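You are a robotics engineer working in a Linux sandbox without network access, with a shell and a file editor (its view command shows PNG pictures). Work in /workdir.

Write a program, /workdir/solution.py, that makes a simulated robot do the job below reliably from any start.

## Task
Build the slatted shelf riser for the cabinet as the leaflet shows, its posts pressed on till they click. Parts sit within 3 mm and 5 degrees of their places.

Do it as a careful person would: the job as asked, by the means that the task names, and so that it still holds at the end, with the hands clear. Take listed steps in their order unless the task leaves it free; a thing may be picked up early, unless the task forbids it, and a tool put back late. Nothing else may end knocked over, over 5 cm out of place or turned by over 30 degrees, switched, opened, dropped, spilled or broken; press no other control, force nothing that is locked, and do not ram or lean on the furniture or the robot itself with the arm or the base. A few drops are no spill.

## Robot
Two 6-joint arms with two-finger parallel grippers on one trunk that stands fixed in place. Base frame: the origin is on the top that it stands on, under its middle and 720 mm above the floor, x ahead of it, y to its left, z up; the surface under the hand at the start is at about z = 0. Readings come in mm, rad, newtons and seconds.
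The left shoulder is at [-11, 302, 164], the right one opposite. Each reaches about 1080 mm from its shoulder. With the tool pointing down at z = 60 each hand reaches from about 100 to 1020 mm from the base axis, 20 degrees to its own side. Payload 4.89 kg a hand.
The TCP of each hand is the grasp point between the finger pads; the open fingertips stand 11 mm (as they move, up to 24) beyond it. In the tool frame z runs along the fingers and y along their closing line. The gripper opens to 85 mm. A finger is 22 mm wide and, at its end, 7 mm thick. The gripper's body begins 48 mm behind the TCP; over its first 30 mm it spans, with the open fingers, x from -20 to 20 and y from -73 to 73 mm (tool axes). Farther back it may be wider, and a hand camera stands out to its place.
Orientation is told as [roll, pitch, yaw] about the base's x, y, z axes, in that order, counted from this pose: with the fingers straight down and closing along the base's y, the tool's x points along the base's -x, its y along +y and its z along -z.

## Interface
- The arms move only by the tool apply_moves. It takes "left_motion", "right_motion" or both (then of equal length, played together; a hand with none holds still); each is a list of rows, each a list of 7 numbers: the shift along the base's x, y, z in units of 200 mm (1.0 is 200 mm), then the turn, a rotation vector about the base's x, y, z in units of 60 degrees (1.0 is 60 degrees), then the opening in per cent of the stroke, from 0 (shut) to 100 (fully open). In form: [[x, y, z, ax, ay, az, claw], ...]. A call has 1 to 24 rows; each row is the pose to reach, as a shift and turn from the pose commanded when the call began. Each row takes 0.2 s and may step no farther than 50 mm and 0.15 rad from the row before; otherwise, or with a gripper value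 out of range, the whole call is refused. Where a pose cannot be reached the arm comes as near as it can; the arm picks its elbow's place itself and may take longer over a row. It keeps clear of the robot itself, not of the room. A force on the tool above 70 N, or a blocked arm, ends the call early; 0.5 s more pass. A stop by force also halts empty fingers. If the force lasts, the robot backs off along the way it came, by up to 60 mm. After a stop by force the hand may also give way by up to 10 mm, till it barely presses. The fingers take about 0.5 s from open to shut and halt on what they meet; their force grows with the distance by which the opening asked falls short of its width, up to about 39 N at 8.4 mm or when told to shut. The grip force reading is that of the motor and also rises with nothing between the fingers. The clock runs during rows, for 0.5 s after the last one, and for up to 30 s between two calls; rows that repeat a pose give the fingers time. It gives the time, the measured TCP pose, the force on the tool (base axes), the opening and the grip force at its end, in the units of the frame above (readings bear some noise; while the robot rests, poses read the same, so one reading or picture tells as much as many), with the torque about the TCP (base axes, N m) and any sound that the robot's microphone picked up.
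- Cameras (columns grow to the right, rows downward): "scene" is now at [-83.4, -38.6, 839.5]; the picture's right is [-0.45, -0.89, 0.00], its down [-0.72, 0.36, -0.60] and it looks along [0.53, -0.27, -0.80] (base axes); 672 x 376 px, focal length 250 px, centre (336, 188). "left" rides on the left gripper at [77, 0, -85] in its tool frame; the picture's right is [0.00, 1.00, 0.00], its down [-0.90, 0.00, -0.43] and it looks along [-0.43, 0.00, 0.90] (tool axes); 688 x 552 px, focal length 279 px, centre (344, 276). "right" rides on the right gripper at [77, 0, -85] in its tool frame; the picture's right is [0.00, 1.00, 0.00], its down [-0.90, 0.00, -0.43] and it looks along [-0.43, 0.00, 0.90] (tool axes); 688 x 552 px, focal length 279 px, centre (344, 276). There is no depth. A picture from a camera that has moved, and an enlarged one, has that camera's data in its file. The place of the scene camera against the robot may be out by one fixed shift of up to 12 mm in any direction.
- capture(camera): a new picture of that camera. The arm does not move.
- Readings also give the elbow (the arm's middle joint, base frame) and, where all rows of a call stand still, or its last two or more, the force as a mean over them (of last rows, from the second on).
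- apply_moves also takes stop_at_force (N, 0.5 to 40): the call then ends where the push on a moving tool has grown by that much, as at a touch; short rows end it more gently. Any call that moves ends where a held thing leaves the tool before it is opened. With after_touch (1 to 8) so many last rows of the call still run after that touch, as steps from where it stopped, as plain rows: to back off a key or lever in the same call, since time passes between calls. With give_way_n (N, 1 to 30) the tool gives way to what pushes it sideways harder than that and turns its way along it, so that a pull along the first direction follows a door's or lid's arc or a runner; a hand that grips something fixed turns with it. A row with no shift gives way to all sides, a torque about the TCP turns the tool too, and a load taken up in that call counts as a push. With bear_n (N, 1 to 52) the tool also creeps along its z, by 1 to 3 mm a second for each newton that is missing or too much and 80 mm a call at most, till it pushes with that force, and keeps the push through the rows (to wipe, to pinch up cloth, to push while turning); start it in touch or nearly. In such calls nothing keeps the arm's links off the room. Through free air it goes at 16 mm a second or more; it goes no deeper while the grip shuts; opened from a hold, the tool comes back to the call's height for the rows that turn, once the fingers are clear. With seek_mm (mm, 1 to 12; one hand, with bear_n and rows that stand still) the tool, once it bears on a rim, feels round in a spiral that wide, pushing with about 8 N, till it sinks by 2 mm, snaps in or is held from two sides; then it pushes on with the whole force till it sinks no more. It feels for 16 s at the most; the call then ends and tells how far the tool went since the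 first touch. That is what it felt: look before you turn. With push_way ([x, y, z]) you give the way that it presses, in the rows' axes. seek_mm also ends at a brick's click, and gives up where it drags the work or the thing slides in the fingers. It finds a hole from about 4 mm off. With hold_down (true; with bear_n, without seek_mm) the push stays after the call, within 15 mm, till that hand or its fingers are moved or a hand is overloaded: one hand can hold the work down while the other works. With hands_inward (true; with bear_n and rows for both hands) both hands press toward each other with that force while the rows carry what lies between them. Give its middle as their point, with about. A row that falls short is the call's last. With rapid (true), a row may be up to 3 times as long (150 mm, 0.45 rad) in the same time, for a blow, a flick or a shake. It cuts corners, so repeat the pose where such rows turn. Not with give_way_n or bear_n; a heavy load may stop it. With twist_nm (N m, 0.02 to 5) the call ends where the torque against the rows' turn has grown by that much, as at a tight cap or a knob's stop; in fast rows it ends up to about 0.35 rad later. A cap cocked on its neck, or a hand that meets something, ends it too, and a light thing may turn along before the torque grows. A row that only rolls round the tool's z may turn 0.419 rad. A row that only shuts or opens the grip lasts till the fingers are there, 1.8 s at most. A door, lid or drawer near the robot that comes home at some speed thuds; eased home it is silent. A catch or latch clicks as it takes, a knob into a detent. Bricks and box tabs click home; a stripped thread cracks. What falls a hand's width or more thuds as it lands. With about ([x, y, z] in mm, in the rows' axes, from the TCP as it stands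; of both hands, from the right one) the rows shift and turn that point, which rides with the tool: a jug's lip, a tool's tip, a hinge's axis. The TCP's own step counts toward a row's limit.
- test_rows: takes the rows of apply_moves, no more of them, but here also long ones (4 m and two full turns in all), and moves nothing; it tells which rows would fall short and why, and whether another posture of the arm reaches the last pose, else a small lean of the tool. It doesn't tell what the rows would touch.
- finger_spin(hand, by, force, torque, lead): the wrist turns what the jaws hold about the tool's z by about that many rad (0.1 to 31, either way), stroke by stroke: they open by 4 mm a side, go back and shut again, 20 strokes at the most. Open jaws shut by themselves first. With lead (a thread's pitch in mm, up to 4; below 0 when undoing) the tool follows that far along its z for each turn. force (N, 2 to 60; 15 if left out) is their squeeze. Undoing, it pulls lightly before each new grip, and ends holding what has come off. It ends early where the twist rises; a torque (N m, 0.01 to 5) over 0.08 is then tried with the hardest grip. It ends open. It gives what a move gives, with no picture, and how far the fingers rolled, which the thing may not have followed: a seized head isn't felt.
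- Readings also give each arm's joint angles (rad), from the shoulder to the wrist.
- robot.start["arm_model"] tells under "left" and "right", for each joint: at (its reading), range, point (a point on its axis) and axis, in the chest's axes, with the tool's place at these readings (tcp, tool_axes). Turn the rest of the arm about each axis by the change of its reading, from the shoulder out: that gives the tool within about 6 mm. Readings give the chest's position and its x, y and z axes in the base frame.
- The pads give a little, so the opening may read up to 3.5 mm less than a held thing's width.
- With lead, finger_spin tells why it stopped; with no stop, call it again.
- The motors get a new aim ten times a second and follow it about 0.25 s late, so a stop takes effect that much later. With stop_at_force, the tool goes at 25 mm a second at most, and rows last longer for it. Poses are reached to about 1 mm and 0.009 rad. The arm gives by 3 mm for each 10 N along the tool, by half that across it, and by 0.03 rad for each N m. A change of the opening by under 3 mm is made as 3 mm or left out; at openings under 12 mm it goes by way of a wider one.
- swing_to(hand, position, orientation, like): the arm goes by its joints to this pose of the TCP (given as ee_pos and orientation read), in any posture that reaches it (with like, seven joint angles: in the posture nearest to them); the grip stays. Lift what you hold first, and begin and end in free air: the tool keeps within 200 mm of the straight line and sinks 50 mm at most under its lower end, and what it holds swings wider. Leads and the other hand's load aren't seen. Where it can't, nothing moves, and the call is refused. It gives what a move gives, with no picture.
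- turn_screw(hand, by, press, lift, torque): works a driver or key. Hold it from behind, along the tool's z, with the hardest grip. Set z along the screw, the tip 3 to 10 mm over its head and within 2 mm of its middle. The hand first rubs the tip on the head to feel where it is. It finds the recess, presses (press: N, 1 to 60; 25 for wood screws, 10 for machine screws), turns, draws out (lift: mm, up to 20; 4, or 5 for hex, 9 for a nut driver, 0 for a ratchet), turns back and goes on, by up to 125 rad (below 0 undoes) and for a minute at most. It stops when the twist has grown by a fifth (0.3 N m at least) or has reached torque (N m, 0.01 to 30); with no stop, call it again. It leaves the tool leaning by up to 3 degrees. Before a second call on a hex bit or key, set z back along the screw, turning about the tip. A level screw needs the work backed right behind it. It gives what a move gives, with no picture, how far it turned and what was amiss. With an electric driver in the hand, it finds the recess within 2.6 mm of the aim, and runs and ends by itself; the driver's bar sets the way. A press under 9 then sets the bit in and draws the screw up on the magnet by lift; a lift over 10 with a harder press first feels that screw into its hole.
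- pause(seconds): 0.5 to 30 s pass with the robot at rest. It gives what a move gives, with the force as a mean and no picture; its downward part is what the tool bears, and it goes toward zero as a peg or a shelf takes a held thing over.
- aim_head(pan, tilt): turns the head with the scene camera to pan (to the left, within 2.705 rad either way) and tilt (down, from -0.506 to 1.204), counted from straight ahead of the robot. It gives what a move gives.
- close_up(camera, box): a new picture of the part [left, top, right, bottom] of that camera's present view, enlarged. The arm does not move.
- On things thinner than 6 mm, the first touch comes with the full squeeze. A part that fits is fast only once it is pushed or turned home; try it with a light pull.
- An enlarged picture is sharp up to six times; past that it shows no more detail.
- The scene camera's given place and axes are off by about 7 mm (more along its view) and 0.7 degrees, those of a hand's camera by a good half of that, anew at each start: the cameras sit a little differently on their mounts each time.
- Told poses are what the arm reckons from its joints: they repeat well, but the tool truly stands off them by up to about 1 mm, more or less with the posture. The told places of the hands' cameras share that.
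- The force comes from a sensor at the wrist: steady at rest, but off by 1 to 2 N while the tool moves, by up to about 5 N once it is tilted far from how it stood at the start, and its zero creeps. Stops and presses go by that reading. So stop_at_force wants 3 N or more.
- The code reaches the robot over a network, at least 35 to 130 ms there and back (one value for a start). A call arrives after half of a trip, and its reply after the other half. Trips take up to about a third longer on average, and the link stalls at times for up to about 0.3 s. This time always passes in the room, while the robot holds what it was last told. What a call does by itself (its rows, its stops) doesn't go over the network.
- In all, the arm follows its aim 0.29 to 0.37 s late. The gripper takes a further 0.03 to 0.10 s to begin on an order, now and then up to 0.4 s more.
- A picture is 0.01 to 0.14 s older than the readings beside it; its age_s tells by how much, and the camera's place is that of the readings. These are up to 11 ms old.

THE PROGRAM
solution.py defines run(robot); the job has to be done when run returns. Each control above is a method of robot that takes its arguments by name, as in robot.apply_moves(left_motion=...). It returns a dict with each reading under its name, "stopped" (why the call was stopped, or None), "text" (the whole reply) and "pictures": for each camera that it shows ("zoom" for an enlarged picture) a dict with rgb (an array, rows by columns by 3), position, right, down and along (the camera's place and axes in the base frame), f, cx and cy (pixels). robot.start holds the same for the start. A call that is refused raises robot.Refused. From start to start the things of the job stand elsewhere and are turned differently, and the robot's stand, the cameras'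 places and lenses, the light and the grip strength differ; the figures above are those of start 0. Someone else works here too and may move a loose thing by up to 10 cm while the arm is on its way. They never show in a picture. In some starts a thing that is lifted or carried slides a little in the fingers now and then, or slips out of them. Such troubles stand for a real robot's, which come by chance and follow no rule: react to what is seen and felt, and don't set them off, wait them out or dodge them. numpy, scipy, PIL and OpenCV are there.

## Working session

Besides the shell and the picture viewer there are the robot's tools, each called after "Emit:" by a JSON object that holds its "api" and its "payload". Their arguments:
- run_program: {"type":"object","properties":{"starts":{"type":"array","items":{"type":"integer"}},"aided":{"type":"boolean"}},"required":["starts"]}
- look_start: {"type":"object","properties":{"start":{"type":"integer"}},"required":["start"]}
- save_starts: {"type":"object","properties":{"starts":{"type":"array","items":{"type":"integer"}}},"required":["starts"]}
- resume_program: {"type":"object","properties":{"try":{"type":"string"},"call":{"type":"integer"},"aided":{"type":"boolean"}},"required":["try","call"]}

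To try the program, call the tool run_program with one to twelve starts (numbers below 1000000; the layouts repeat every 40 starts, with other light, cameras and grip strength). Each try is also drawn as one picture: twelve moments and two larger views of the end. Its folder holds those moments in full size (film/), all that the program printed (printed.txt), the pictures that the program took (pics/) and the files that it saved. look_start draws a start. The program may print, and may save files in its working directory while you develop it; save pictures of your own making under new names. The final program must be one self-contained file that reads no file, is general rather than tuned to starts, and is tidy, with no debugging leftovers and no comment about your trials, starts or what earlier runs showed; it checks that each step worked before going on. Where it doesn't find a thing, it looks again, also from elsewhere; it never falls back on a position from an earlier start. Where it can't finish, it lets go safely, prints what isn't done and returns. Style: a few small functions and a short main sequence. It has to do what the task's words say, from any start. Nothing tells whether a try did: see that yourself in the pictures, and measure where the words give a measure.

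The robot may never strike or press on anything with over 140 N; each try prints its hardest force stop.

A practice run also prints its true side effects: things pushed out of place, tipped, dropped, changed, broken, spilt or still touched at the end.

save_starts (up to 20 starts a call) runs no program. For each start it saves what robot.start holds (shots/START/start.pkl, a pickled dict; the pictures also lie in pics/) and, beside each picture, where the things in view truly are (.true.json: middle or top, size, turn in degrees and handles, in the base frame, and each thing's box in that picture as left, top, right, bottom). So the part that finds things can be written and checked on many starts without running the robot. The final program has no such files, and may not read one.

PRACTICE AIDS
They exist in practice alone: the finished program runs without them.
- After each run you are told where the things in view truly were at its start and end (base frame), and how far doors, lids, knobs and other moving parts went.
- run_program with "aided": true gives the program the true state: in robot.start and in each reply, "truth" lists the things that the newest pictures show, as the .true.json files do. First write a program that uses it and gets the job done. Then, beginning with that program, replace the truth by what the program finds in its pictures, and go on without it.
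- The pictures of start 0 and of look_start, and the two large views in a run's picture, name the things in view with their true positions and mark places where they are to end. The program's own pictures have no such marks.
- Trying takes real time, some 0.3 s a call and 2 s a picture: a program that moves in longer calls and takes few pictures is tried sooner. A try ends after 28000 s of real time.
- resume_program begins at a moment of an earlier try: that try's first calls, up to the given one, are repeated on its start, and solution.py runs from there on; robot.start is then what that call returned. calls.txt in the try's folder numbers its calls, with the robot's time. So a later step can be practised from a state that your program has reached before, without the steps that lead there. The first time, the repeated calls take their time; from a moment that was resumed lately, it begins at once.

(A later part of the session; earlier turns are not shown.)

```bash
cd /workdir && ls runs | tail -30 && wc -l geo.py vis.py find.py parts.py arm.py plan.py job.py
```

```text
021_start33
021_start35
022_start42
022_start61
022_start63
022_start64
022_start65
022_start67
022_start70
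022_start71
022_start72
022_start73
022_start75
022_start78
023_start64
023_start67
023_start70
023_start73
024_start104
024_start105
024_start107
024_start110
024_start113
024_start117
024_start119
024_start136
024_start82
024_start87
024_start93
024_start98
   59 geo.py
  211 vis.py
  159 find.py
  126 parts.py
  161 arm.py
  124 plan.py
  400 job.py
 1240 total
```

```bash
cd /workdir && grep -v "^  [rl] " runs/024_start98/log.txt | cut -c1-220 | head -80
```

```text
frame 0.83 [299.45 -470.18 0.04 8.96 0. 0.]
frame 0.78 [302.33 -471.61 0.04 8.8 -0. -0.]
frame 0.8 [302.3 -471.68 0.2 8.95 -0.02 -0.]
mount [-2.69 -0.45 7.16 -0.12 0.32 0.06]
fixed [array([459., -434., 0.]), array([278., -744., 177.]), array([278., -180., 6.])] [[40. 225. 141.]]
loose post[330,-658,54,-2,0,0](0.77,0.6) post[328,-718,54,-2,0,0](0.69,0.5) post[228,-715,54,88,0,0](0.58,0.6) post[231,-654,54,-2,0,0](0.68,0.7) slat[271,-83,19,5,0,1](0.93,0.0) slat[287,-271,19,5,0,0](0.94,0.0) slat[27
slide: radius 121.0 134.0 margin 24.0 -> 202.0 227.0 7.0 80.0 [56. 12. 0.]
frame 0.8 [302.43 -457.49 0.11 24.11 -0.01 -0.]
slide: radius 107.0 155.0 margin 9.0 -> 196.0 226.0 11.0 65.0 [52. 8. 0.]
frame 0.76 [303.61 -454.99 0.07 25.56 -0.01 -0.]
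slide: radius 107.0 156.0 margin 7.0 -> 197.0 226.0 8.0 65.0 [52. 12. 0.]
frame 0.74 [305.16 -449.74 0.09 28.42 -0.01 0.]
slide: radius 108.0 157.0 margin 4.0 -> 201.0 226.0 7.0 60.0 [52. -12. 0.]
frame 0.73 [306.49 -447.79 0.15 32.8 -0.01 -0.]
slide: radius 108.0 166.0 margin 0.0 -> 197.0 227.0 8.0 55.0 [48. -8. 0.]
frame 0.75 [304.21 -464.35 0.19 56.85 -0.01 -0.]
slide: radius 144.0 240.0 margin 5.0 -> 195.0 227.0 8.0 30.0 [48. 8. 0.]
FAILED there is no free corner to slide the frame by
frame 0.76 [304.32 -464.21 0.24 56.83 -0.02 -0.01]
fixed [array([459., -434., 0.]), array([278., -744., 177.]), array([280., -178., 6.])] [[40. 225. 141.]]
loose post[330,-658,54,-2,0,0](0.76,0.7) post[328,-718,54,-2,0,0](0.76,0.6) post[228,-714,54,88,0,0](0.69,0.8) post[231,-654,54,-3,0,0](0.59,0.8) slat[271,-83,19,5,0,1](0.84,0.0) slat[287,-271,19,5,0,0](0.94,0.0) slat[27
slide: radius 144.0 240.0 margin 7.0 -> 194.0 230.0 10.0 30.0 [48. 16. 0.]
FAILED there is no free corner to slide the frame by
frame 0.77 [304.28 -464.18 0.26 56.82 -0.02 -0.01]
fixed [array([459., -434., 0.]), array([278., -744., 177.]), array([280., -178., 6.])] [[40. 225. 141.]]
loose post[330,-658,54,-2,0,0](0.78,0.8) post[328,-718,54,-2,0,0](0.8,0.7) post[228,-714,54,89,0,0](0.63,0.8) post[231,-654,54,-3,0,0](0.61,0.8) slat[271,-83,18,5,0,1](0.85,0.0) slat[287,-271,19,5,0,0](0.94,0.0) slat[275
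slide: radius 144.0 240.0 margin 7.0 -> 196.0 226.0 8.0 30.0 [48. 4. 0.]
FAILED there is no free corner to slide the frame by
frame 0.73 [304.28 -464.3 0.47 56.84 -0.01 -0.01]
fixed [array([459., -434., 0.]), array([278., -744., 177.]), array([280., -178., 6.])] [[40. 225. 141.]]
loose post[330,-658,54,-2,0,0](0.81,0.8) post[328,-718,54,-2,0,0](0.78,0.7) post[229,-714,54,88,0,0](0.53,0.8) post[231,-654,54,-3,0,0](0.56,0.8) slat[271,-84,19,5,0,1](0.85,0.0) slat[287,-271,19,5,0,0](0.93,0.0) slat[27
slide: radius 144.0 240.0 margin 8.0 -> 195.0 227.0 10.0 30.0 [48. 8. 0.]
FAILED there is no free corner to slide the frame by
frame 0.75 [304.29 -464.32 0.36 56.83 -0.02 -0.01]
fixed [array([459., -434., 0.]), array([278., -744., 177.]), array([280., -178., 6.])] [[40. 225. 141.]]
loose post[330,-658,54,-1,0,0](0.87,0.7) post[328,-718,54,-2,0,0](0.8,0.7) post[228,-715,54,88,0,0](0.65,0.8) post[231,-654,54,-2,0,0](0.66,0.8) slat[271,-83,19,5,0,1](0.84,0.0) slat[287,-271,19,5,0,0](0.93,0.0) slat[275
slide: radius 144.0 240.0 margin 8.0 -> 195.0 227.0 8.0 30.0 [48. 8. 0.]
FAILED there is no free corner to slide the frame by
frame 0.75 [304.24 -464.37 0.27 56.83 -0.02 -0.01]
fixed [array([459., -434., 0.]), array([278., -744., 177.]), array([280., -178., 6.])] [[40. 225. 141.]]
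loose post[330,-658,54,-2,0,0](0.79,0.7) post[328,-718,54,-2,0,0](0.82,0.6) post[228,-715,54,87,0,0](0.59,0.8) post[231,-655,54,-2,-1,0](0.52,0.8) slat[271,-83,19,5,0,1](0.84,0.0) slat[287,-271,19,5,0,0](0.95,0.0) slat[2
slide: radius 144.0 240.0 margin 8.0 -> 195.0 227.0 8.0 30.0 [48. 8. 0.]
FAILED there is no free corner to slide the frame by
frame 0.75 [304.28 -464.33 0.25 56.84 -0.02 -0.01]
fixed [array([459., -434., 0.]), array([278., -744., 177.]), array([280., -178., 6.])] [[40. 225. 141.]]
loose post[330,-658,54,-2,0,0](0.83,0.8) post[328,-718,54,-2,0,0](0.83,0.7) post[229,-714,54,88,0,0](0.61,0.8) post[231,-654,54,-3,0,0](0.65,0.8) slat[271,-83,19,5,0,1](0.86,0.0) slat[287,-271,19,5,0,0](0.93,0.0) slat[27
slide: radius 144.0 240.0 margin 7.0 -> 202.0 226.0 6.0 30.0 [52. -8. 0.]
FAILED there is no free corner to slide the frame by
frame 0.76 [304.3 -464.21 0.29 56.82 -0.02 -0.01]
fixed [array([459., -434., 0.]), array([278., -744., 177.]), array([280., -178., 6.])] [[40. 225. 141.]]
loose post[330,-658,54,-1,0,0](0.77,0.7) post[328,-718,54,-2,0,0](0.77,0.7) post[228,-714,54,88,0,0](0.62,0.8) post[231,-654,54,-3,0,0](0.57,0.7) slat[271,-83,19,5,0,1](0.84,0.0) slat[287,-271,19,5,0,0](0.94,0.0) slat[27
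slide: radius 144.0 240.0 margin 7.0 -> 196.0 226.0 8.0 30.0 [48. 4. 0.]
FAILED there is no free corner to slide the frame by
```

```bash
cd /workdir && cat job.py
```

```text
from plan import *

# ---------------------------------------------------------------- keeping track of the bench

SURVEY = [(340, -850), (340, -640), (340, -430), (340, -200)]
WIDER_SURVEY = [(200, -900), (460, -760), (460, -450), (440, -150), (300, 20), (200, -60)]
NUDGES = [(0, 0, 0), (0, 0, 0), (1.6, 0, 0), (-1.6, 0, 0), (0, 1.6, 0), (0, -1.6, 0), (0, 0, 1.4), (0, 0, -1.4)]
SURE, PLAUSIBLE = 0.5, 0.3  # shares of a thing's edges that the pictures must show


class Bench:
    """What is known of the things on the bench, and the looks that keep it up to date."""

    def __init__(self, arm):
        self.arm, self.frame, self.leaflet, self.ground = arm, None, None, None
        self.trays, self.loose, self.built, self.failed_picks = [], [], [], []

    def things(self, without=None):
        return [thing for thing in (self.frame, self.leaflet, *self.trays, *self.loose) if thing is not without]

    def parts(self, kind):
        return [part for part in self.loose if part.shape is kind]

    def open_seats(self, kind):
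        """The seats still to fill: far ones first, and last the ones that the arm's shoulder passes."""
        seats = [seat for seat in SEATS if seat.shape is kind and seat not in self.built]
        return sorted(seats, key=lambda seat: apply(self.frame.T, seat.place) @ (-1, 0.3, 0))

    def set_built(self, seats):
        self.built, self.frame.shape, self.arm.obstacle = seats, frame_with(seats), self.frame

    def views_from(self, poses, at=None):
        views = []
        for T in poses:
            with suppress(OutOfReach):
                self.arm.travel(T)
                views.append(self.arm.look(at))
        if not views:
            raise Failed("there is no place to look from")
        return views

    def overview(self, spots):
        spots = sorted(spots, key=lambda spot: spot[1], reverse=bool(self.arm.T[1, 3] > -520))
        return self.views_from([pose((x, y, 320), pitch=8) @ DOWN for x, y in spots])

    def views_over(self, place, stances=((0, -50), (0, 50)), enlarged=False):
        """Pictures from above a place, each with its turn of the hand and its shift to the side."""
        spot = place + (25, 0, 0) - self.arm.base
        x, y, _ = self.arm.base + spot * max(1, 270 / norm(spot[:2]))
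        poses = [pose((x, y + side, max(place[2] + 180, TRAVEL_HEIGHT)), yaw) @ DOWN for yaw, side in stances]
        poses.sort(key=lambda T: round(norm(T[:3, 3] - self.arm.T[:3, 3])))
        return self.views_from(poses, place if enlarged else None)

    def find_frame(self, views):
        """Fits the frame, with what is built on it, first where it was and then wherever the views show its bars."""
        best, found = PLAUSIBLE, None
        for T in frame_guesses(views, self.frame):
            frame = Thing(frame_with(self.built), level(T))
            share = fit(frame, views, LEVEL, self.loose, (8, 5, 3, 1.5, 1), calibrate=not self.ground)
            log("frame", round(share, 2), brief(frame.T))  #dev
            record("frame", [frame], views)  #dev
            if share > best:
                best, found = share, frame
            if share > SURE:
                break
        if not found:
            raise Failed("the frame is not in sight")
        self.frame = self.arm.obstacle = found

    def measure(self, part, views):
        """The part as the views show it, a fallen post with its cap at either end; None, and forgotten, if it is gone."""
        self.loose.remove(part)
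        guesses = [part.T] + [part.T @ END_FOR_END] * int(part.shape is POST and part.T[2, 2] < 0.99)
        part = recognise(part.shape, guesses, views, self.things())
        self.loose += [part] if part else []
        if part and len(views) < 4:  #dev
            log("measured", part.shape.name, brief(part.T).round(), part.T[:3, 2].round(1), part.note)  #dev
            record("measured", [part], views)  #dev
        return part

    def find_parts(self, views):
        """Measures the known parts again and looks for those that are not accounted for."""
        for part in list(self.loose):
            self.measure(part, views)
        wanted = [kind for kind in (POST, RAIL, SLAT) for _ in range(len(self.open_seats(kind)) - len(self.parts(kind)))]
        self.loose += search(wanted, views, self.things(), self.ground, self.frame)
        log("loose", *[f"{p.shape.name}{brief(p.T).round().astype(int).tolist()}{p.note}".replace(" ", "") for p in self.loose])  #dev
        record("loose", self.loose, views)  #dev

    def calibrate(self, views):
        """Finds how the camera sits on the hand, from more views of the frame with the hand turned three ways."""
        place = self.frame.place.copy()
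        turned = self.views_over(place, ((90, 0), (0, 0), (-90, 0)))
        self.find_frame(turned)
        if norm(self.frame.place - place) > 18:
            raise Failed("the frame has moved")
        self.find_frame(views + turned)
        log("mount", to_twist(View.mount_error))  #dev
        return turned

    def survey(self, spots=SURVEY):
        """Looks the whole bench over."""
        self.arm.opening = 85
        views = self.overview(spots)
        try:
            self.find_frame(views)
        except Failed:
            views += self.overview(WIDER_SURVEY)
            self.find_frame(views)
        views += [] if self.ground else self.calibrate(views)
        self.ground = Ground(views, apply(self.frame.T, SIGNS * (126, 101, 0)))
        self.leaflet = self.leaflet or leaflet_beyond(self.frame, self.ground)
        self.trays = [Thing(TRAY, level(T)) for T in match_pattern(views, TRAY_PATTERN, 2)]
        log("fixed", [brief(t.T)[[0, 1, 3]].round() for t in [self.leaflet] + self.trays], self.leaflet.shape.half)  #dev
        self.find_parts(views)


def level(T):
    return pose((*T[:2, 3], 0), heading(T[:3, 0]))


def frame_guesses(views, last):
    if last:
        yield last.T
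    for T in match_pattern(views, FRAME_PATTERN, 2):
        yield max((T @ turn for turn in HALVES), key=lambda guess: guess[:3, 0] @ (last.T if last else T)[:3, 0])


# ---------------------------------------------------------------- getting ready


def park(arm):
    arm.go(raised(arm.T, 350 - arm.T[2, 3]), pose(arm.base + (360, -120, 350)) @ DOWN)


def slide_frame(bench, goal):
    """Takes the frame by a corner and leads it toward the goal, as long as it goes lightly."""
    arm, frame = bench.arm, bench.frame
    poses = plan_slide(arm, frame, goal, bench.things(without=frame))
    arm.opening = 32
    arm.travel(poses[0] @ BACK_OFF)
    if fit(Thing(frame.shape, frame.T), [arm.look()], (1, 1, 1, 0.1, 0.1, 0.3), bench.loose, (3, 1.5)) < PLAUSIBLE:
        raise Failed("the frame has moved")
    if not arm.move(poses[0], step=10, stop_at_force=6):
        raise Failed("something is in the fingers' way to the frame")
    arm.set_fingers(0)
    if not 12 < arm.gap < 22:
        raise Failed("the fingers did not shut on the frame")
    for T in steps(poses, 10)[1:]:
        if not arm.move(T, step=4) or norm(arm.force[:2]) > 15:
            break
    frame.T = arm.T @ inv(poses[0]) @ frame.T
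    arm.set_fingers(32)
    bench.find_frame(bench.views_over(frame.place))


def make_room(bench):
    """Slides the frame out of the sweep of the arm's shoulder."""
    for _ in range(14):
        goal = next_slide(bench.arm, bench.frame, bench.ground)
        if goal is None:
            break
        slide_frame(bench, goal)
    if bench.arm.radius(apply(bench.frame.T, [seat.place for seat in SEATS])).min() < 150:
        raise Failed("the frame lies too near the arm to build on")


# ---------------------------------------------------------------- putting one part in its place


def choose(bench, seat):
    """A loose part with the plan to move it to the seat or, if it is a fallen post, to a rest.
    A part that lies askew is first measured from close by."""
    arm, kind = bench.arm, seat.shape
    for spots in (None, SURVEY, SURVEY + WIDER_SURVEY):
        if spots:
            bench.survey(spots)
        for part in sorted(bench.parts(kind), key=lambda p: arm.radius(p.place) - 500 * p.T[2, 2] - 10 * p.place[2]):
            if kind is RAIL or bench.failed_picks or part.T[2, 2] < 0.99:
                part = bench.measure(part, bench.views_over(part.place, enlarged=kind is POST))
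            fallen = part and kind is POST and part.T[2, 2] < 0.9
            places = [shifted(T, bench.frame.place) for T in RESTS] if fallen else [bench.frame.T @ seat.T]
            plan = part and plan_transfer(arm, part, places, bench.things(without=part), bench.failed_picks)
            if plan:
                return part, *plan
    raise Failed(f"there is no {kind.name} that the hand can take")


def take(bench, part, grip):
    """Grips the part and lifts it."""
    arm, name, pick = bench.arm, part.shape.name, part.T @ grip.come
    arm.opening = grip.opening
    arm.travel(pick @ BACK_OFF)
    bench.failed_picks.append(pick)
    axes = inv(part.T) @ pose(pick[:3, 3], heading(pick[:3, 1]) - 90)
    before = part.T  #dev
    views = [arm.look()]
    share = fit(part, views, (3, 3, 0.2, 0.5, 0.2, 3), bench.things(without=part), (5, 3, 1.5, 1), pivot=axes)
    log("take", round(share, 2), part.shares, to_twist(inv(before) @ part.T))  #dev
    record("take", [part], views)  #dev
    if share < PLAUSIBLE:
        raise Failed(f"the {name} is no longer where it was")
    pick = part.T @ grip.come
    arm.move(pick @ pose((0, 0, -45)), pick, step=8, stop_at_force=6)
    if norm(arm.T[:3, 3] - pick[:3, 3]) > 6:
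        raise Failed(f"something is in the hand's way to the {name}")
    arm.set_fingers(0)
    if not arm.holds(part.shape):
        raise Failed(f"the fingers did not shut on the {name}")
    bench.loose.remove(part)
    arm.held = Held(part, grip.hold @ pose((inv(pick) @ arm.T)[:3, 3] * (1, 0, 1)))
    arm.go(raised(arm.T, 20), step=8)


def measure_in_hand(bench, views):
    """Finds out how the held part sits between the pads: about as it was gripped, or else slid or swung."""
    arm, held, best, grip = bench.arm, bench.arm.held, PLAUSIBLE, None
    sway, slid = held.kind.sway, (4, 0.4, 6, 0.3, 10, 0.3)
    guesses = [(0, (0.2 + sway / 4, 0.4, 0.4 + sway / 4, 0.3, sway, 0.3), (1.5 + sway, 2, 1))]
    guesses += [(swing, slid, (4, 3, 2, 1.5, 1, 1)) for swing in (0, 7, -7)] + [(0, slid, (12, 8, 5, 3, 1.5, 1))]
    for swing, spread, reaches in guesses:
        part = held.at(arm.T @ pose(pitch=swing))
        share = fit(part, views, spread, [bench.frame], reaches, pivot=held.grip)
        if share > best:  #dev
            log("in hand", round(share, 2), part.shares, to_twist(inv(arm.T) @ part.T @ held.grip), swing, reaches[0])  #dev
            record("hand", [part], views)  #dev
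        if share > best:
            best, grip = share + 0.07, inv(part.T) @ arm.T
    if not arm.holds(held.kind) or grip is None:
        raise Failed(f"the {held.kind.name} is not in the hand as it should be")
    held.grip = grip


def look_at_seat(bench, seat):
    """Measures the held part and the frame under it in the same pictures."""
    arm, kind = bench.arm, bench.arm.held.kind
    nearest = min(apply(bench.frame.T @ seat, kind.ends), key=lambda end: norm(end - (arm.T @ MOUNT)[:3, 3]))
    views = [arm.look(), arm.look(nearest + (0, 0, kind.stroke + 8))]
    measure_in_hand(bench, views)
    frame = Thing(bench.frame.shape, level(bench.frame.T))
    share = fit(frame, views, (3, 3, 0.3, 0.03, 0.03, 0.5), [arm.held.at(arm.T), *bench.loose], (5, 3, 1.5, 1))
    log("frame near", round(share, 2), to_twist(frame.T @ inv(bench.frame.T))[3:], (frame.T @ seat - bench.frame.T @ seat)[:3, 3], frame.T[2, 3].round(2))  #dev
    record("near", [frame], views)  #dev
    if share < PLAUSIBLE:
        raise Failed("the frame has moved")
    bench.frame = frame


def line_up(arm, goal):
    for _ in range(6):
        arm.go(goal @ arm.held.grip, step=15)
        if off_seat(arm.held.at(arm.T), goal)[0] < 0.75:
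            break
    log("lined up", _, np.round(off_seat(arm.held.at(arm.T), goal), 2))  #dev


def let_go(bench):
    """Sets a held part down, at its home if it can, frees the fingers and lifts the hand."""
    arm, held = bench.arm, bench.arm.held
    if held and arm.holds(held.kind):
        with suppress(Failed):
            arm.travel(raised(held.home @ held.grip, 35))
            measure_in_hand(bench, [arm.look()])
            line_up(arm, raised(held.home, 20))
    if held and arm.holds(held.kind):
        arm.move(raised(arm.T, -held.at(arm.T).lowest - 3), step=4, stop_at_force=5)
    arm.held = None
    arm.set_fingers(arm.opening or min(arm.gap + 10, 85))
    arm.move(arm.T @ BACK_OFF, aloft(arm.T @ BACK_OFF, None), step=20)


def fetch(bench, seat):
    """Takes a part for the seat and gives the pose that it is to have there. One that lies badly is put down and gripped anew."""
    for _ in range(4):
        part, grip, target = choose(bench, seat)
        take(bench, part, grip)
        if sits_on(Thing(seat.shape, target), bench.frame.T @ seat.T):
            return target
        bench.arm.held.home = target
        let_go(bench)
        bench.loose.append(Thing(seat.shape, target))
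    raise Failed(f"no grip on the {seat.shape.name} lets it reach its seat")


def press(arm, limit, tare):
    """Pushes straight down, harder step by step, till it clicks or the force passes the limit; then eases off."""
    clicks = arm.clicks
    for _ in range(12):
        if arm.clicks > clicks or arm.force[2] - tare > limit or not arm.move(raised(arm.T, -3), step=1.5):
            break
    arm.move(raised(arm.T, 0.33 * max(arm.force[2] - tare, 0)), step=4)


def insert(bench, seat):
    """Puts the held part on its seat, which is given in the frame's axes, and lets go of it."""
    arm, held, kind, clicks = bench.arm, bench.arm.held, bench.arm.held.kind, bench.arm.clicks
    miss = lambda: off_seat(held.at(arm.T), bench.frame.T @ seat)
    hover = lambda: raised(bench.frame.T @ seat @ held.grip, kind.stroke + 16)
    arm.travel(hover())
    for x, y, yaw in NUDGES:
        look_at_seat(bench, seat)
        line_up(arm, bench.frame.T @ seat @ pose((x, y, kind.stroke + 4), yaw))
        tare = arm.force[2]
        arm.move(raised(arm.T, -miss()[1] - 3), step=3, stop_at_force=6)
        log("lowered", np.round(miss(), 2))  #dev
        if miss()[1] < kind.stroke - 1.5:
            press(arm, 26 if kind is POST else 6, tare)
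            log("pressed", arm.clicks, np.round(miss(), 2))  #dev
            if arm.clicks == clicks:
                look_at_seat(bench, seat)
                log("seen", np.round(miss(), 2))  #dev
            if arm.clicks > clicks or max(np.abs(miss())) < 4:
                arm.set_fingers(kind.width + 8)
                arm.held = None
                return arm.go(arm.T @ BACK_OFF, step=20)
        arm.go(raised(arm.T, max(kind.stroke + 12 - miss()[1], 12)), hover(), step=8)
    raise Failed(f"the {kind.name} does not go onto its seat")


def press_home(bench, seat):
    """Presses on a post's cap with the shut fingertips, which can push harder than the pads can hold."""
    arm, top = bench.arm, apply(bench.frame.T, seat.place + (0, 0, 50))
    poses = [pose(top + (0, 0, 30), pitch=lean) @ DOWN @ pose((0, 0, -tip_reach(0))) for lean in (0, 10, 20)]
    arm.opening = 0
    arm.travel(next((T for T in poses if arm.reaches([T, raised(T, -35)])), poses[-1]))
    tare = arm.force[2]
    if not arm.move(raised(arm.T, -36), step=4, stop_at_force=6):
        press(arm, 52, tare)
    arm.go(raised(arm.T, 40))


def fill(bench, seat):
    """Gets a part onto the seat, unless one is there already, and a post pressed on till it clicks."""
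    arm, clicks = bench.arm, bench.arm.clicks
    there = [part for part in bench.parts(seat.shape) if sits_on(part, bench.frame.T @ seat.T)]
    if there:
        bench.loose.remove(there[0])
    else:
        target = fetch(bench, seat)
        clicks = arm.clicks
        insert(bench, inv(bench.frame.T) @ target)
    bench.set_built(bench.built + [seat])
    bench.failed_picks.clear()
    for _ in range(2):
        if seat.shape is POST and arm.clicks == clicks:
            press_home(bench, seat)
    if seat.shape is POST and arm.clicks == clicks:
        print("No click was heard from one post, though it was pressed as hard as is safe.")


def check(bench):
    """Looks the work over; a seat whose part does not sit right counts as open again."""
    bench.arm.opening = 85
    newest = bench.built[-1]
    views = bench.views_over(bench.frame.place + (0, 0, newest.place[2]))
    bench.find_frame(views)
    for seat in [seat for seat in bench.built if seat.shape is newest.shape]:
        rest = [other for other in bench.built if other is not seat]
        part = Thing(seat.shape, bench.frame.T @ seat.T)
        share = fit(part, views, (2, 2, 2, 1, 2, 2), [Thing(frame_with(rest), bench.frame.T)], (5, 3, 1.5, 1))
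        log("check", round(share, 2), part.shares, np.round(off_seat(part, bench.frame.T @ seat.T), 1), to_twist(inv(bench.frame.T @ seat.T) @ part.T).round(1))  #dev
        record("check", [part], views)  #dev
        if share < PLAUSIBLE or not sits_on(part, bench.frame.T @ seat.T):
            bench.set_built(rest)


def build(bench, kind):
    """One step of the leaflet: fills all seats of this kind, and begins anew from a fresh look where that fails."""
    for attempt in range(8):
        try:
            if attempt or not bench.ground:
                bench.survey()
            if kind is POST:
                make_room(bench)
            for seat in bench.open_seats(kind):
                log("=====", seat.shape.name, apply(bench.frame.T, seat.place))  #dev
                fill(bench, seat)
            check(bench)
            if not bench.open_seats(kind):
                return
        except Failed as trouble:
            print(f"Looking again: {trouble}.")
            log("FAILED", trouble)  #dev
            let_go(bench)
        if bench.arm.jolts > 1:
            break
    raise Failed(f"the {kind.name}s could not all be put on")


def run(robot):
    bench = Bench(Arm(robot, "right"))
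    try:
        park(Arm(robot, "left"))
        for kind in (POST, RAIL, SLAT):
            build(bench, kind)
        print("The riser is built.")
    except (Failed, robot.Refused) as trouble:
        let_go(bench)
        left = [seat.shape.name for seat in SEATS if seat not in bench.built]
        print(f"Not finished: {trouble}. Still to put on: {', '.join(left)}.")
```

```bash
cd /workdir && cat geo.py parts.py arm.py
```

```text
import functools
import itertools
from contextlib import suppress

import cv2
import numpy as np
from scipy import ndimage
from scipy.spatial.transform import Rotation

# ---------------------------------------------------------------- poses (mm, degrees)


def pose(xyz=(0, 0, 0), yaw=0.0, pitch=0.0, roll=0.0):
    T = np.eye(4)
    T[:3, :3] = Rotation.from_euler("ZYX", [yaw, pitch, roll], degrees=True).as_matrix()
    T[:3, 3] = xyz
    return T


def from_twist(t):
    T = np.eye(4)
    T[:3, :3] = Rotation.from_rotvec(t[3:], degrees=True).as_matrix()
    T[:3, 3] = t[:3]
    return T


def to_twist(T):
    return np.r_[T[:3, 3], Rotation.from_matrix(T[:3, :3]).as_rotvec(degrees=True)]


def apply(T, points):
    return np.asarray(points, float) @ T[:3, :3].T + T[:3, 3]


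def shifted(T, offset):
    return pose(offset) @ T


def raised(T, by):
    return shifted(T, (0, 0, by))


def between(A, B, share):
    T = from_twist(share * to_twist(B @ inv(A))) @ A
    T[:3, 3] = A[:3, 3] + share * (B[:3, 3] - A[:3, 3])
    return T


def heading(v):
    return np.degrees(np.arctan2(v[1], v[0]))


def wrap(angle, period=360):
    return (angle + period / 2) % period - period / 2


inv, norm = np.linalg.inv, np.linalg.norm
SIGNS = np.array(list(itertools.product((-1, 1), repeat=3)), float)
DOWN = np.diag([-1.0, 1.0, -1.0, 1.0])
from find import *

# ---------------------------------------------------------------- the parts

HALF_LONG, HALF_SHORT, PINS = 110.5, 85.5, (-80, -40, 0, 40, 80)
CORNERS = [(a * HALF_LONG, b * HALF_SHORT) for a in (-1, 1) for b in (-1, 1)]
ENDS = (-1, 1)

FRAME = Shape([((0, b * HALF_SHORT, 9.5), (202, 18.7, 14), METAL) for b in ENDS]
              + [((a * HALF_LONG, 0, 9.5), (18.7, 152, 14), METAL) for a in ENDS] + [((0, 0, 11.5), (202, 152, 2), 0)]
              + [((x, y, z), size, BLACK) for x, y in CORNERS
                 for z, size in ((9.5, (19, 19, 14)), (25, (14.2, 14.2, 17)), (35.25, (11, 11, 3.5)))])
FRAME_PATTERN = (18, 180, [(0, b * HALF_SHORT, 180, 10, WHITE) for b in ENDS] + [(a * HALF_LONG, 0, 10, 130, WHITE) for a in ENDS]
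                 + [(x, y, 14, 14, -WHITE) for x, y in CORNERS] + [(0, b * 104, 180, 6, -WHITE) for b in ENDS])
FLOOR = Shape([((0, 0, 11.5), (202, 152, 2), PIN)])
TRAY = Shape([((0, b * 128, 6), (300, 4, 12), PIN) for b in ENDS] + [((a * 148, 0, 6), (4, 260, 12), PIN) for a in ENDS])
TRAY_PATTERN = (12, 180, [(0, b * y, 260, 6, colour) for b in ENDS for y, colour in ((124, BLUE), (136, -BLUE))]
                + [(a * x, 0, 6, 220, colour) for a in ENDS for x, colour in ((144, BLUE), (156, -BLUE))])


class Kind(Shape):
    """A sort of part.
    holds: where fingers may take it: a point, and how far their tips reach past that.
    sides: the turns of the hand about it. twins: the turns of it that make no difference.
    sway: by how many degrees it commonly swings between the pads. lean: how far the hand may lean to put it down.
    ends: its points that must meet their mates. stroke: how far it goes down from where they meet."""

    def __init__(self, name, width, boxes, holds, sides, twins, sway, lean, ends, stroke, holes=()):
        super().__init__(boxes, holes)
        self.name, self.width, self.holds, self.sides, self.twins = name, width, holds, sides, twins
        self.sway, self.lean, self.ends, self.stroke = sway, lean, np.array(ends), stroke


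QUARTERS, HALVES = [pose(yaw=a) for a in (0, 90, 180, 270)], [pose(yaw=a) for a in (0, 180)]
ROLLS = [pose(roll=a) for a in (0, 90, -90)]
END_FOR_END = pose((0, 0, -3.5), roll=180)  # a post turned over, its tube where it was

POST = Kind("post", 19, [((0, 0, -1.75), (18.7, 18.7, 96.5), METAL), ((0, 0, 48.25), (18.9, 18.9, 3.5), BLACK)],
            holds=[((0, 0, 40), 23.5), ((0, 0, 25), 8), ((0, 0, 25), 3), ((0, 0, 10), 8), ((0, 0, -10), 8), ((0, 0, -32), 8)],
            sides=QUARTERS + [quarter @ pose(pitch=90) @ half for quarter in QUARTERS for half in HALVES], twins=QUARTERS,
            sway=0.5, lean=63, ends=[(0, 0, -50)], stroke=20.5)
RAIL = Kind("rail", 19, [((0, 0, 0), (152, 18.7, 18.7), METAL)]
            + [((x, 0, 13), size, PIN) for x in PINS for size in ((5.5, 2.2, 7.3), (2.2, 5.5, 7.3))]
            + [((b * HALF_SHORT, 0, z), size, BLACK) for b in ENDS
               for z, size in ((0, (18.9, 18.7, 18.7)), (-15.5, (9.5, 3.9, 12)), (-15.5, (3.9, 9.5, 12)), (-23, (5.5, 5.5, 3)))],
            holds=[((x, 0, 0), depth) for depth in (8, 2) for x in (20, -20, 60, -60)],
            sides=[roll @ half for roll in ROLLS for half in HALVES], twins=HALVES,
            sway=3, lean=96, ends=[(b * HALF_SHORT, 0, -24) for b in ENDS], stroke=15)
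SLAT = Kind("slat", 22, [((0, 0, 0), (240, 22, 10), METAL)], holes=[(np.array([a * HALF_LONG, 0, 5]), 3.5) for a in ENDS],
            holds=[((x, 0, 0), depth) for depth in (9, 3.5) for x in (15, -15, 45, -45)],
            sides=HALVES, twins=HALVES, sway=1, lean=50, ends=[(a * HALF_LONG, 0, -5) for a in ENDS], stroke=9)

SEATS = ([Thing(POST, pose((x, y, 66.5))) for x, y in CORNERS] + [Thing(RAIL, pose((a * HALF_LONG, 0, 126), 90)) for a in ENDS]
         + [Thing(SLAT, pose((0, y, 140.5))) for y in PINS])

# How a fallen post can be put down in the frame's middle for a new grip: standing, or else lying across the arm's reach.
RESTS = [pose((0, 0, 62.5), yaw) for yaw in (0, 30, 60)] + [pose((0, 0, 22), yaw, 90) for yaw in (90, -90)]


def frame_with(seats):
    return Shape(FRAME.boxes + [(apply(seat.T, middle), abs(seat.T[:3, :3]) @ size, material)
                                for seat in seats for middle, size, material in seat.shape.boxes])


def bar_pattern(height, length, colour):
    return (height, 180, [(a * length / 4, 0, length / 2 - 10, 10, WHITE) for a in ENDS] * 2
            + [(a * (length / 2 + 9), 0, 10, 14, colour) for a in ENDS] + [(0, b * 23, length, 6, -WHITE) for b in ENDS])


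# What shows a part from above, and the poses that it may have under that pattern.
CAP = [(0, 0, 14, 14, DARK)] * 2 + [(a * 18, 0, 8, 14, -DARK) for a in ENDS] + [(0, b * 18, 14, 8, -DARK) for b in ENDS]
LOOKS = ([(POST, (z, 1, CAP), [pose((0, 0, -50), a) for a in (0, 30, 60)]) for z in (104, 125)]
         + [(SLAT, bar_pattern(z, 240, -WHITE), [pose((0, 0, -5))]) for z in (24, 45, 150, 80)]
         + [(RAIL, bar_pattern(z, 152, DARK), [raised(roll, -9.5) for roll in ROLLS]) for z in (32, 55, 135)])
# The length of a part that has fallen, and the poses that it may have along that bar.
FALLEN = [(SLAT, 240, [pose(roll=a) for a in (0, 35, -35)]), (RAIL, 190, ROLLS),
          (POST, 100, [pose(roll=a) @ pose(pitch=end) for a in (0, 30, -30) for end in (90, -90)])]
LEVEL, LYING, ASKEW = (8, 8, 0.3, 0.03, 0.03, 5), (6, 6, 6, 2, 2, 6), (6, 6, 6, 12, 12, 12)


def recognise(kind, guesses, views, others):
    """The part that the views show near one of the guessed poses, or None."""
    best, found = 0.55, None
    for T, spread in itertools.product(guesses, (LYING, ASKEW)):
        part = Thing(kind, T)
        share, black = fit(part, views, spread, others, (8, 5, 3, 1.5, 1)), blackness(part, views, others)
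        part.note = (round(share, 2), round(float(black), 1))  #dev
        if share > 0.4 and share + 0.3 * black > best and part.lowest > -6:
            best, found = share + 0.3 * black, part
    return found


def search(wanted, views, known, ground, frame):
    """Finds parts of the wanted kinds, one for each entry at most, that are not among the known things:
    first as parts are laid out, then however one may have fallen."""
    found, wanted, tried = [], list(wanted), []

    def consider(kind, T, offsets):
        if kind in wanted and ground.bears(T[None, :3, 3])[0]:
            part = recognise(kind, [T @ offset for offset in offsets], views, known + found)
            if part and all(thing.distances([part.place])[0] > 3 for thing in known + found):
                found.append(part)
                wanted.remove(kind)

    for kind, pattern, offsets in LOOKS:
        for T in match_pattern(views, pattern, wanted.count(kind) + 3, known + found) if kind in wanted else ():
            consider(kind, T, offsets)
    for (kind, length, offsets), attempt in itertools.product(FALLEN, range(4)):
        if kind in wanted:
            masks = [unexplained(view, known + found + tried[len(tried) - attempt:], Thing(FLOOR, frame.T)) for view in views]
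            T = likeliest_bar(length, views, masks, ground)
            if T is not None:
                log("bar", kind.name, brief(T).round())  #dev
                consider(kind, T, offsets)
                tried.append(Thing(Shape([((0, 0, 0), (length, 24, 24), PIN)]), T))
    return found


def off_seat(part, target):
    """How far the part's ends are from their places: sideways, and the higher one upward."""
    offsets = apply(part.T, part.shape.ends) - apply(target, part.shape.ends)
    return norm(offsets[:, :2], axis=1).max(), offsets[:, 2].max()


def sits_on(part, target):
    return any(max(np.abs(off_seat(part, target @ twin))) < 3 for twin in part.shape.twins) and part.T[2, 2] > 0.99
from parts import *

# ---------------------------------------------------------------- moving an arm

TRAVEL_HEIGHT, WRIST_HEIGHT, LOAD_HEIGHT = 245, 350, 165  # under way: the TCP, the wrist, and what hangs lowest
WRIST_LENGTH, WRIST_OFFSET = 242, 134  # from the wrist's middle to the TCP and to the upper arm's plane
SHOULDER = [(radius * np.sin(angle), out, 163 - radius * np.cos(angle))  # the underside of its housing, at no pan
            for out, radius in ((150, 59), (175, 59), (195, 56), (209, 35)) for angle in np.linspace(-1.5, 1.5, 13)]
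IMAGE, FOCAL = np.array([688, 552]), 279


class Failed(Exception):
    """A step did not work."""


class OutOfReach(Failed):
    """The arm cannot get there, and has not tried."""


class Held:
    """A part in the hand: its kind, where it was taken from, and the tool's pose on it."""

    def __init__(self, part, grip):
        self.kind, self.home, self.grip = part.shape, part.T, grip

    def at(self, tool):
        return Thing(self.kind, tool @ inv(self.grip))


def steps(poses, step):
    """The way through the poses, cut into steps of so many mm and 7.4 degrees at most."""
    path = [poses[0]]
    for start, end in zip(poses, poses[1:]):
        n = int(max(norm(end[:3, 3] - start[:3, 3]) / step, norm(to_twist(end @ inv(start))[3:]) / 7.4)) + 1
        path += [between(start, end, (k + 1) / n) for k in range(n)]
    return path


def aloft(T, held):
    """The pose, raised so far that the wrist, the hand and its load pass over everything on the bench."""
    wrist, lowest = apply(T, (0, 0, -WRIST_LENGTH)), (held.at(T) if held else Thing(hand_shape(85), T)).lowest
    return raised(T, max(0, TRAVEL_HEIGHT - T[2, 3], WRIST_HEIGHT - wrist[2], LOAD_HEIGHT - lowest))


class Arm:
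    def __init__(self, robot, side):
        self.robot, self.side, self.opening, self.bias, self.held = robot, side, 85.0, np.zeros(3), None
        self.base = np.array([*robot.start["arm_model"][side]["point"][0][:2], 0])
        self.clicks, self.jolts, self.obstacle = 0, 0, None
        self.read(robot.start)

    def read(self, reply):
        get = lambda name: np.array(reply[f"{self.side}_{name}"])
        self.T = pose(get("ee_pos") + self.bias, *np.degrees(get("orientation"))[::-1]) @ DOWN
        self.gap, self.force = float(get("finger_gap")), get("contact_force")
        self.clicks += any(word in str(reply.get("heard")) for word in ("snap", "click"))
        self.jolts += any(word in str(reply["stopped"]) for word in ("its limit", "blocked"))
        self.reply = reply  #dev

    def holds(self, kind):
        return abs(self.gap - kind.width) < 3

    def radius(self, point):
        return norm((point - self.base)[..., :2], axis=-1)

    def posture(self, T):
        """What a pose asks of the joints: the pan, the wrist's reach and height, and its lean, tilt and spin."""
        wrist = T @ pose((0, 0, -WRIST_LENGTH)) @ DOWN
        aside = np.arcsin(WRIST_OFFSET / max(self.radius(wrist[:3, 3]), WRIST_OFFSET))
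        pan = heading(wrist[:3, 3] - self.base) - np.degrees(aside)
        local = inv(pose(self.base, pan)) @ wrist
        lean, tilt, spin = heading(local[[2, 0], 2]), heading((norm(local[1, :2]), -local[1, 2])), heading(local[1, [1, 0]])
        return np.array([pan, local[0, 3], local[2, 3], lean, tilt, spin])

    def wrist(self, pan, reach, height, lean, tilt=0, spin=0):
        return pose(self.base, pan) @ pose((reach, WRIST_OFFSET, height), 0, lean, tilt) @ pose(yaw=spin)

    def allows(self, T):
        """Whether the pose keeps the wrist off the shoulder, off its stops, and from lying straight."""
        _, reach, _, lean, tilt, spin = self.posture(T)
        return reach > 125 and -70 < lean < 120 and abs(tilt) < 70 and abs(spin) < 172

    def housings(self, T):
        """Middles of the two wrist housings and the forearm's end when the tool is at T."""
        return apply(self.wrist(*self.posture(T)[:4]), [(0, 0, 0), (-100, 0, 0), (-100, -127, 0)])

    def brushes(self, poses):
        """Whether the shoulder's housing would meet the obstacle on the way through the poses."""
        pans = [self.posture(T)[0] for T in (self.T, *poses)]
        room = [self.obstacle.distances(apply(pose(self.base, pan), SHOULDER)).min()
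                for pan in (pans[0], *np.linspace(min(pans), max(pans), 40))]
        return min(room) < min(room[0] - 1, 0)

    def route(self, start, goal, held=None):
        """Up, across with all joints turning evenly, and down."""
        first, last = (self.posture(aloft(T, held)) for T in (start, goal))
        count = 2 + int((abs(last - first) / (20, 300, 300, 30, 30, 45)).max())
        tools = [self.wrist(*posture) @ DOWN @ pose((0, 0, WRIST_LENGTH)) for posture in np.linspace(first, last, count)]
        return [aloft(T, held) for T in tools] + [goal]

    def motion(self, origin, poses):
        """The poses as rows. A turn goes on past half a circle instead of jumping to the other side."""
        rows, last = [], np.zeros(3)
        for T in poses:
            turn = to_twist(T @ inv(origin))[3:]
            last = min(turn, turn * (1 - 360 / max(norm(turn), 1e-6)), key=lambda other: norm(other - last))
            rows.append([*(T[:3, 3] - origin[:3, 3]) / 200, *last / 60, self.opening / 0.85])
        return {f"{self.side}_motion": np.round(rows, 6).tolist()}

    def reaches(self, poses):
        if self.obstacle and self.brushes(poses):
            log("  r brushes")  #dev
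            return False
        try:
            return "short" not in self.robot.test_rows(**self.motion(self.T, poses))["text"]
        except self.robot.Refused:
            log("REFUSED", __import__("sys").exc_info()[1])  #dev
            return False

    def move(self, *poses, step=44, **options):
        """Goes through the poses, step mm a row at most. False if it was stopped or fell short."""
        path = steps([self.T, *poses], step)
        path += [path[-1]] * (1 + (step > 20))
        for k in range(0, len(path) - 1, 24):
            rows = path[k + 1:k + 25]
            reply = self.robot.apply_moves(**self.motion(path[k], rows), **options)
            self.read(reply)
            if reply["stopped"] or norm(self.T[:3, 3] - rows[-1][:3, 3]) > 20:
                log_move(self, poses, options)  #dev
                return False
        log_move(self, poses, options)  #dev
        return True

    def go(self, *poses, **options):
        if not self.move(*poses, **options):
            lost = self.held and not self.holds(self.held.kind)
            raise Failed(f"the {self.held.kind.name} slipped out" if lost else "the hand did not get where it was sent")

    def travel(self, goal):
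        route = self.route(self.T, goal, self.held)
        if not self.reaches(route):
            raise OutOfReach("the hand cannot get where it is needed")
        self.go(*route)

    def set_fingers(self, opening):
        self.opening = opening
        self.move(self.T)

    def look(self, at=None, zoom=2.5):
        """A picture of the hand's camera: the whole of it, or enlarged around a point."""
        if at is None:
            picture = self.robot.capture(camera=self.side)["pictures"][self.side]
        else:
            local = apply(inv(self.T @ MOUNT @ View.mount_error), at)
            size = (IMAGE / zoom).astype(int)
            corner = np.clip(IMAGE / 2 + FOCAL * local[:2] / local[2] - size / 2, 0, IMAGE - size).astype(int)
            picture = self.robot.close_up(camera=self.side, box=[*corner.tolist(), *(corner + size).tolist()])["pictures"]["zoom"]
        view = View(picture, self.gap)
        self.bias += 0.3 * (view.tool[:3, 3] - self.T[:3, 3])
        self.T = view.tool
        return view
```

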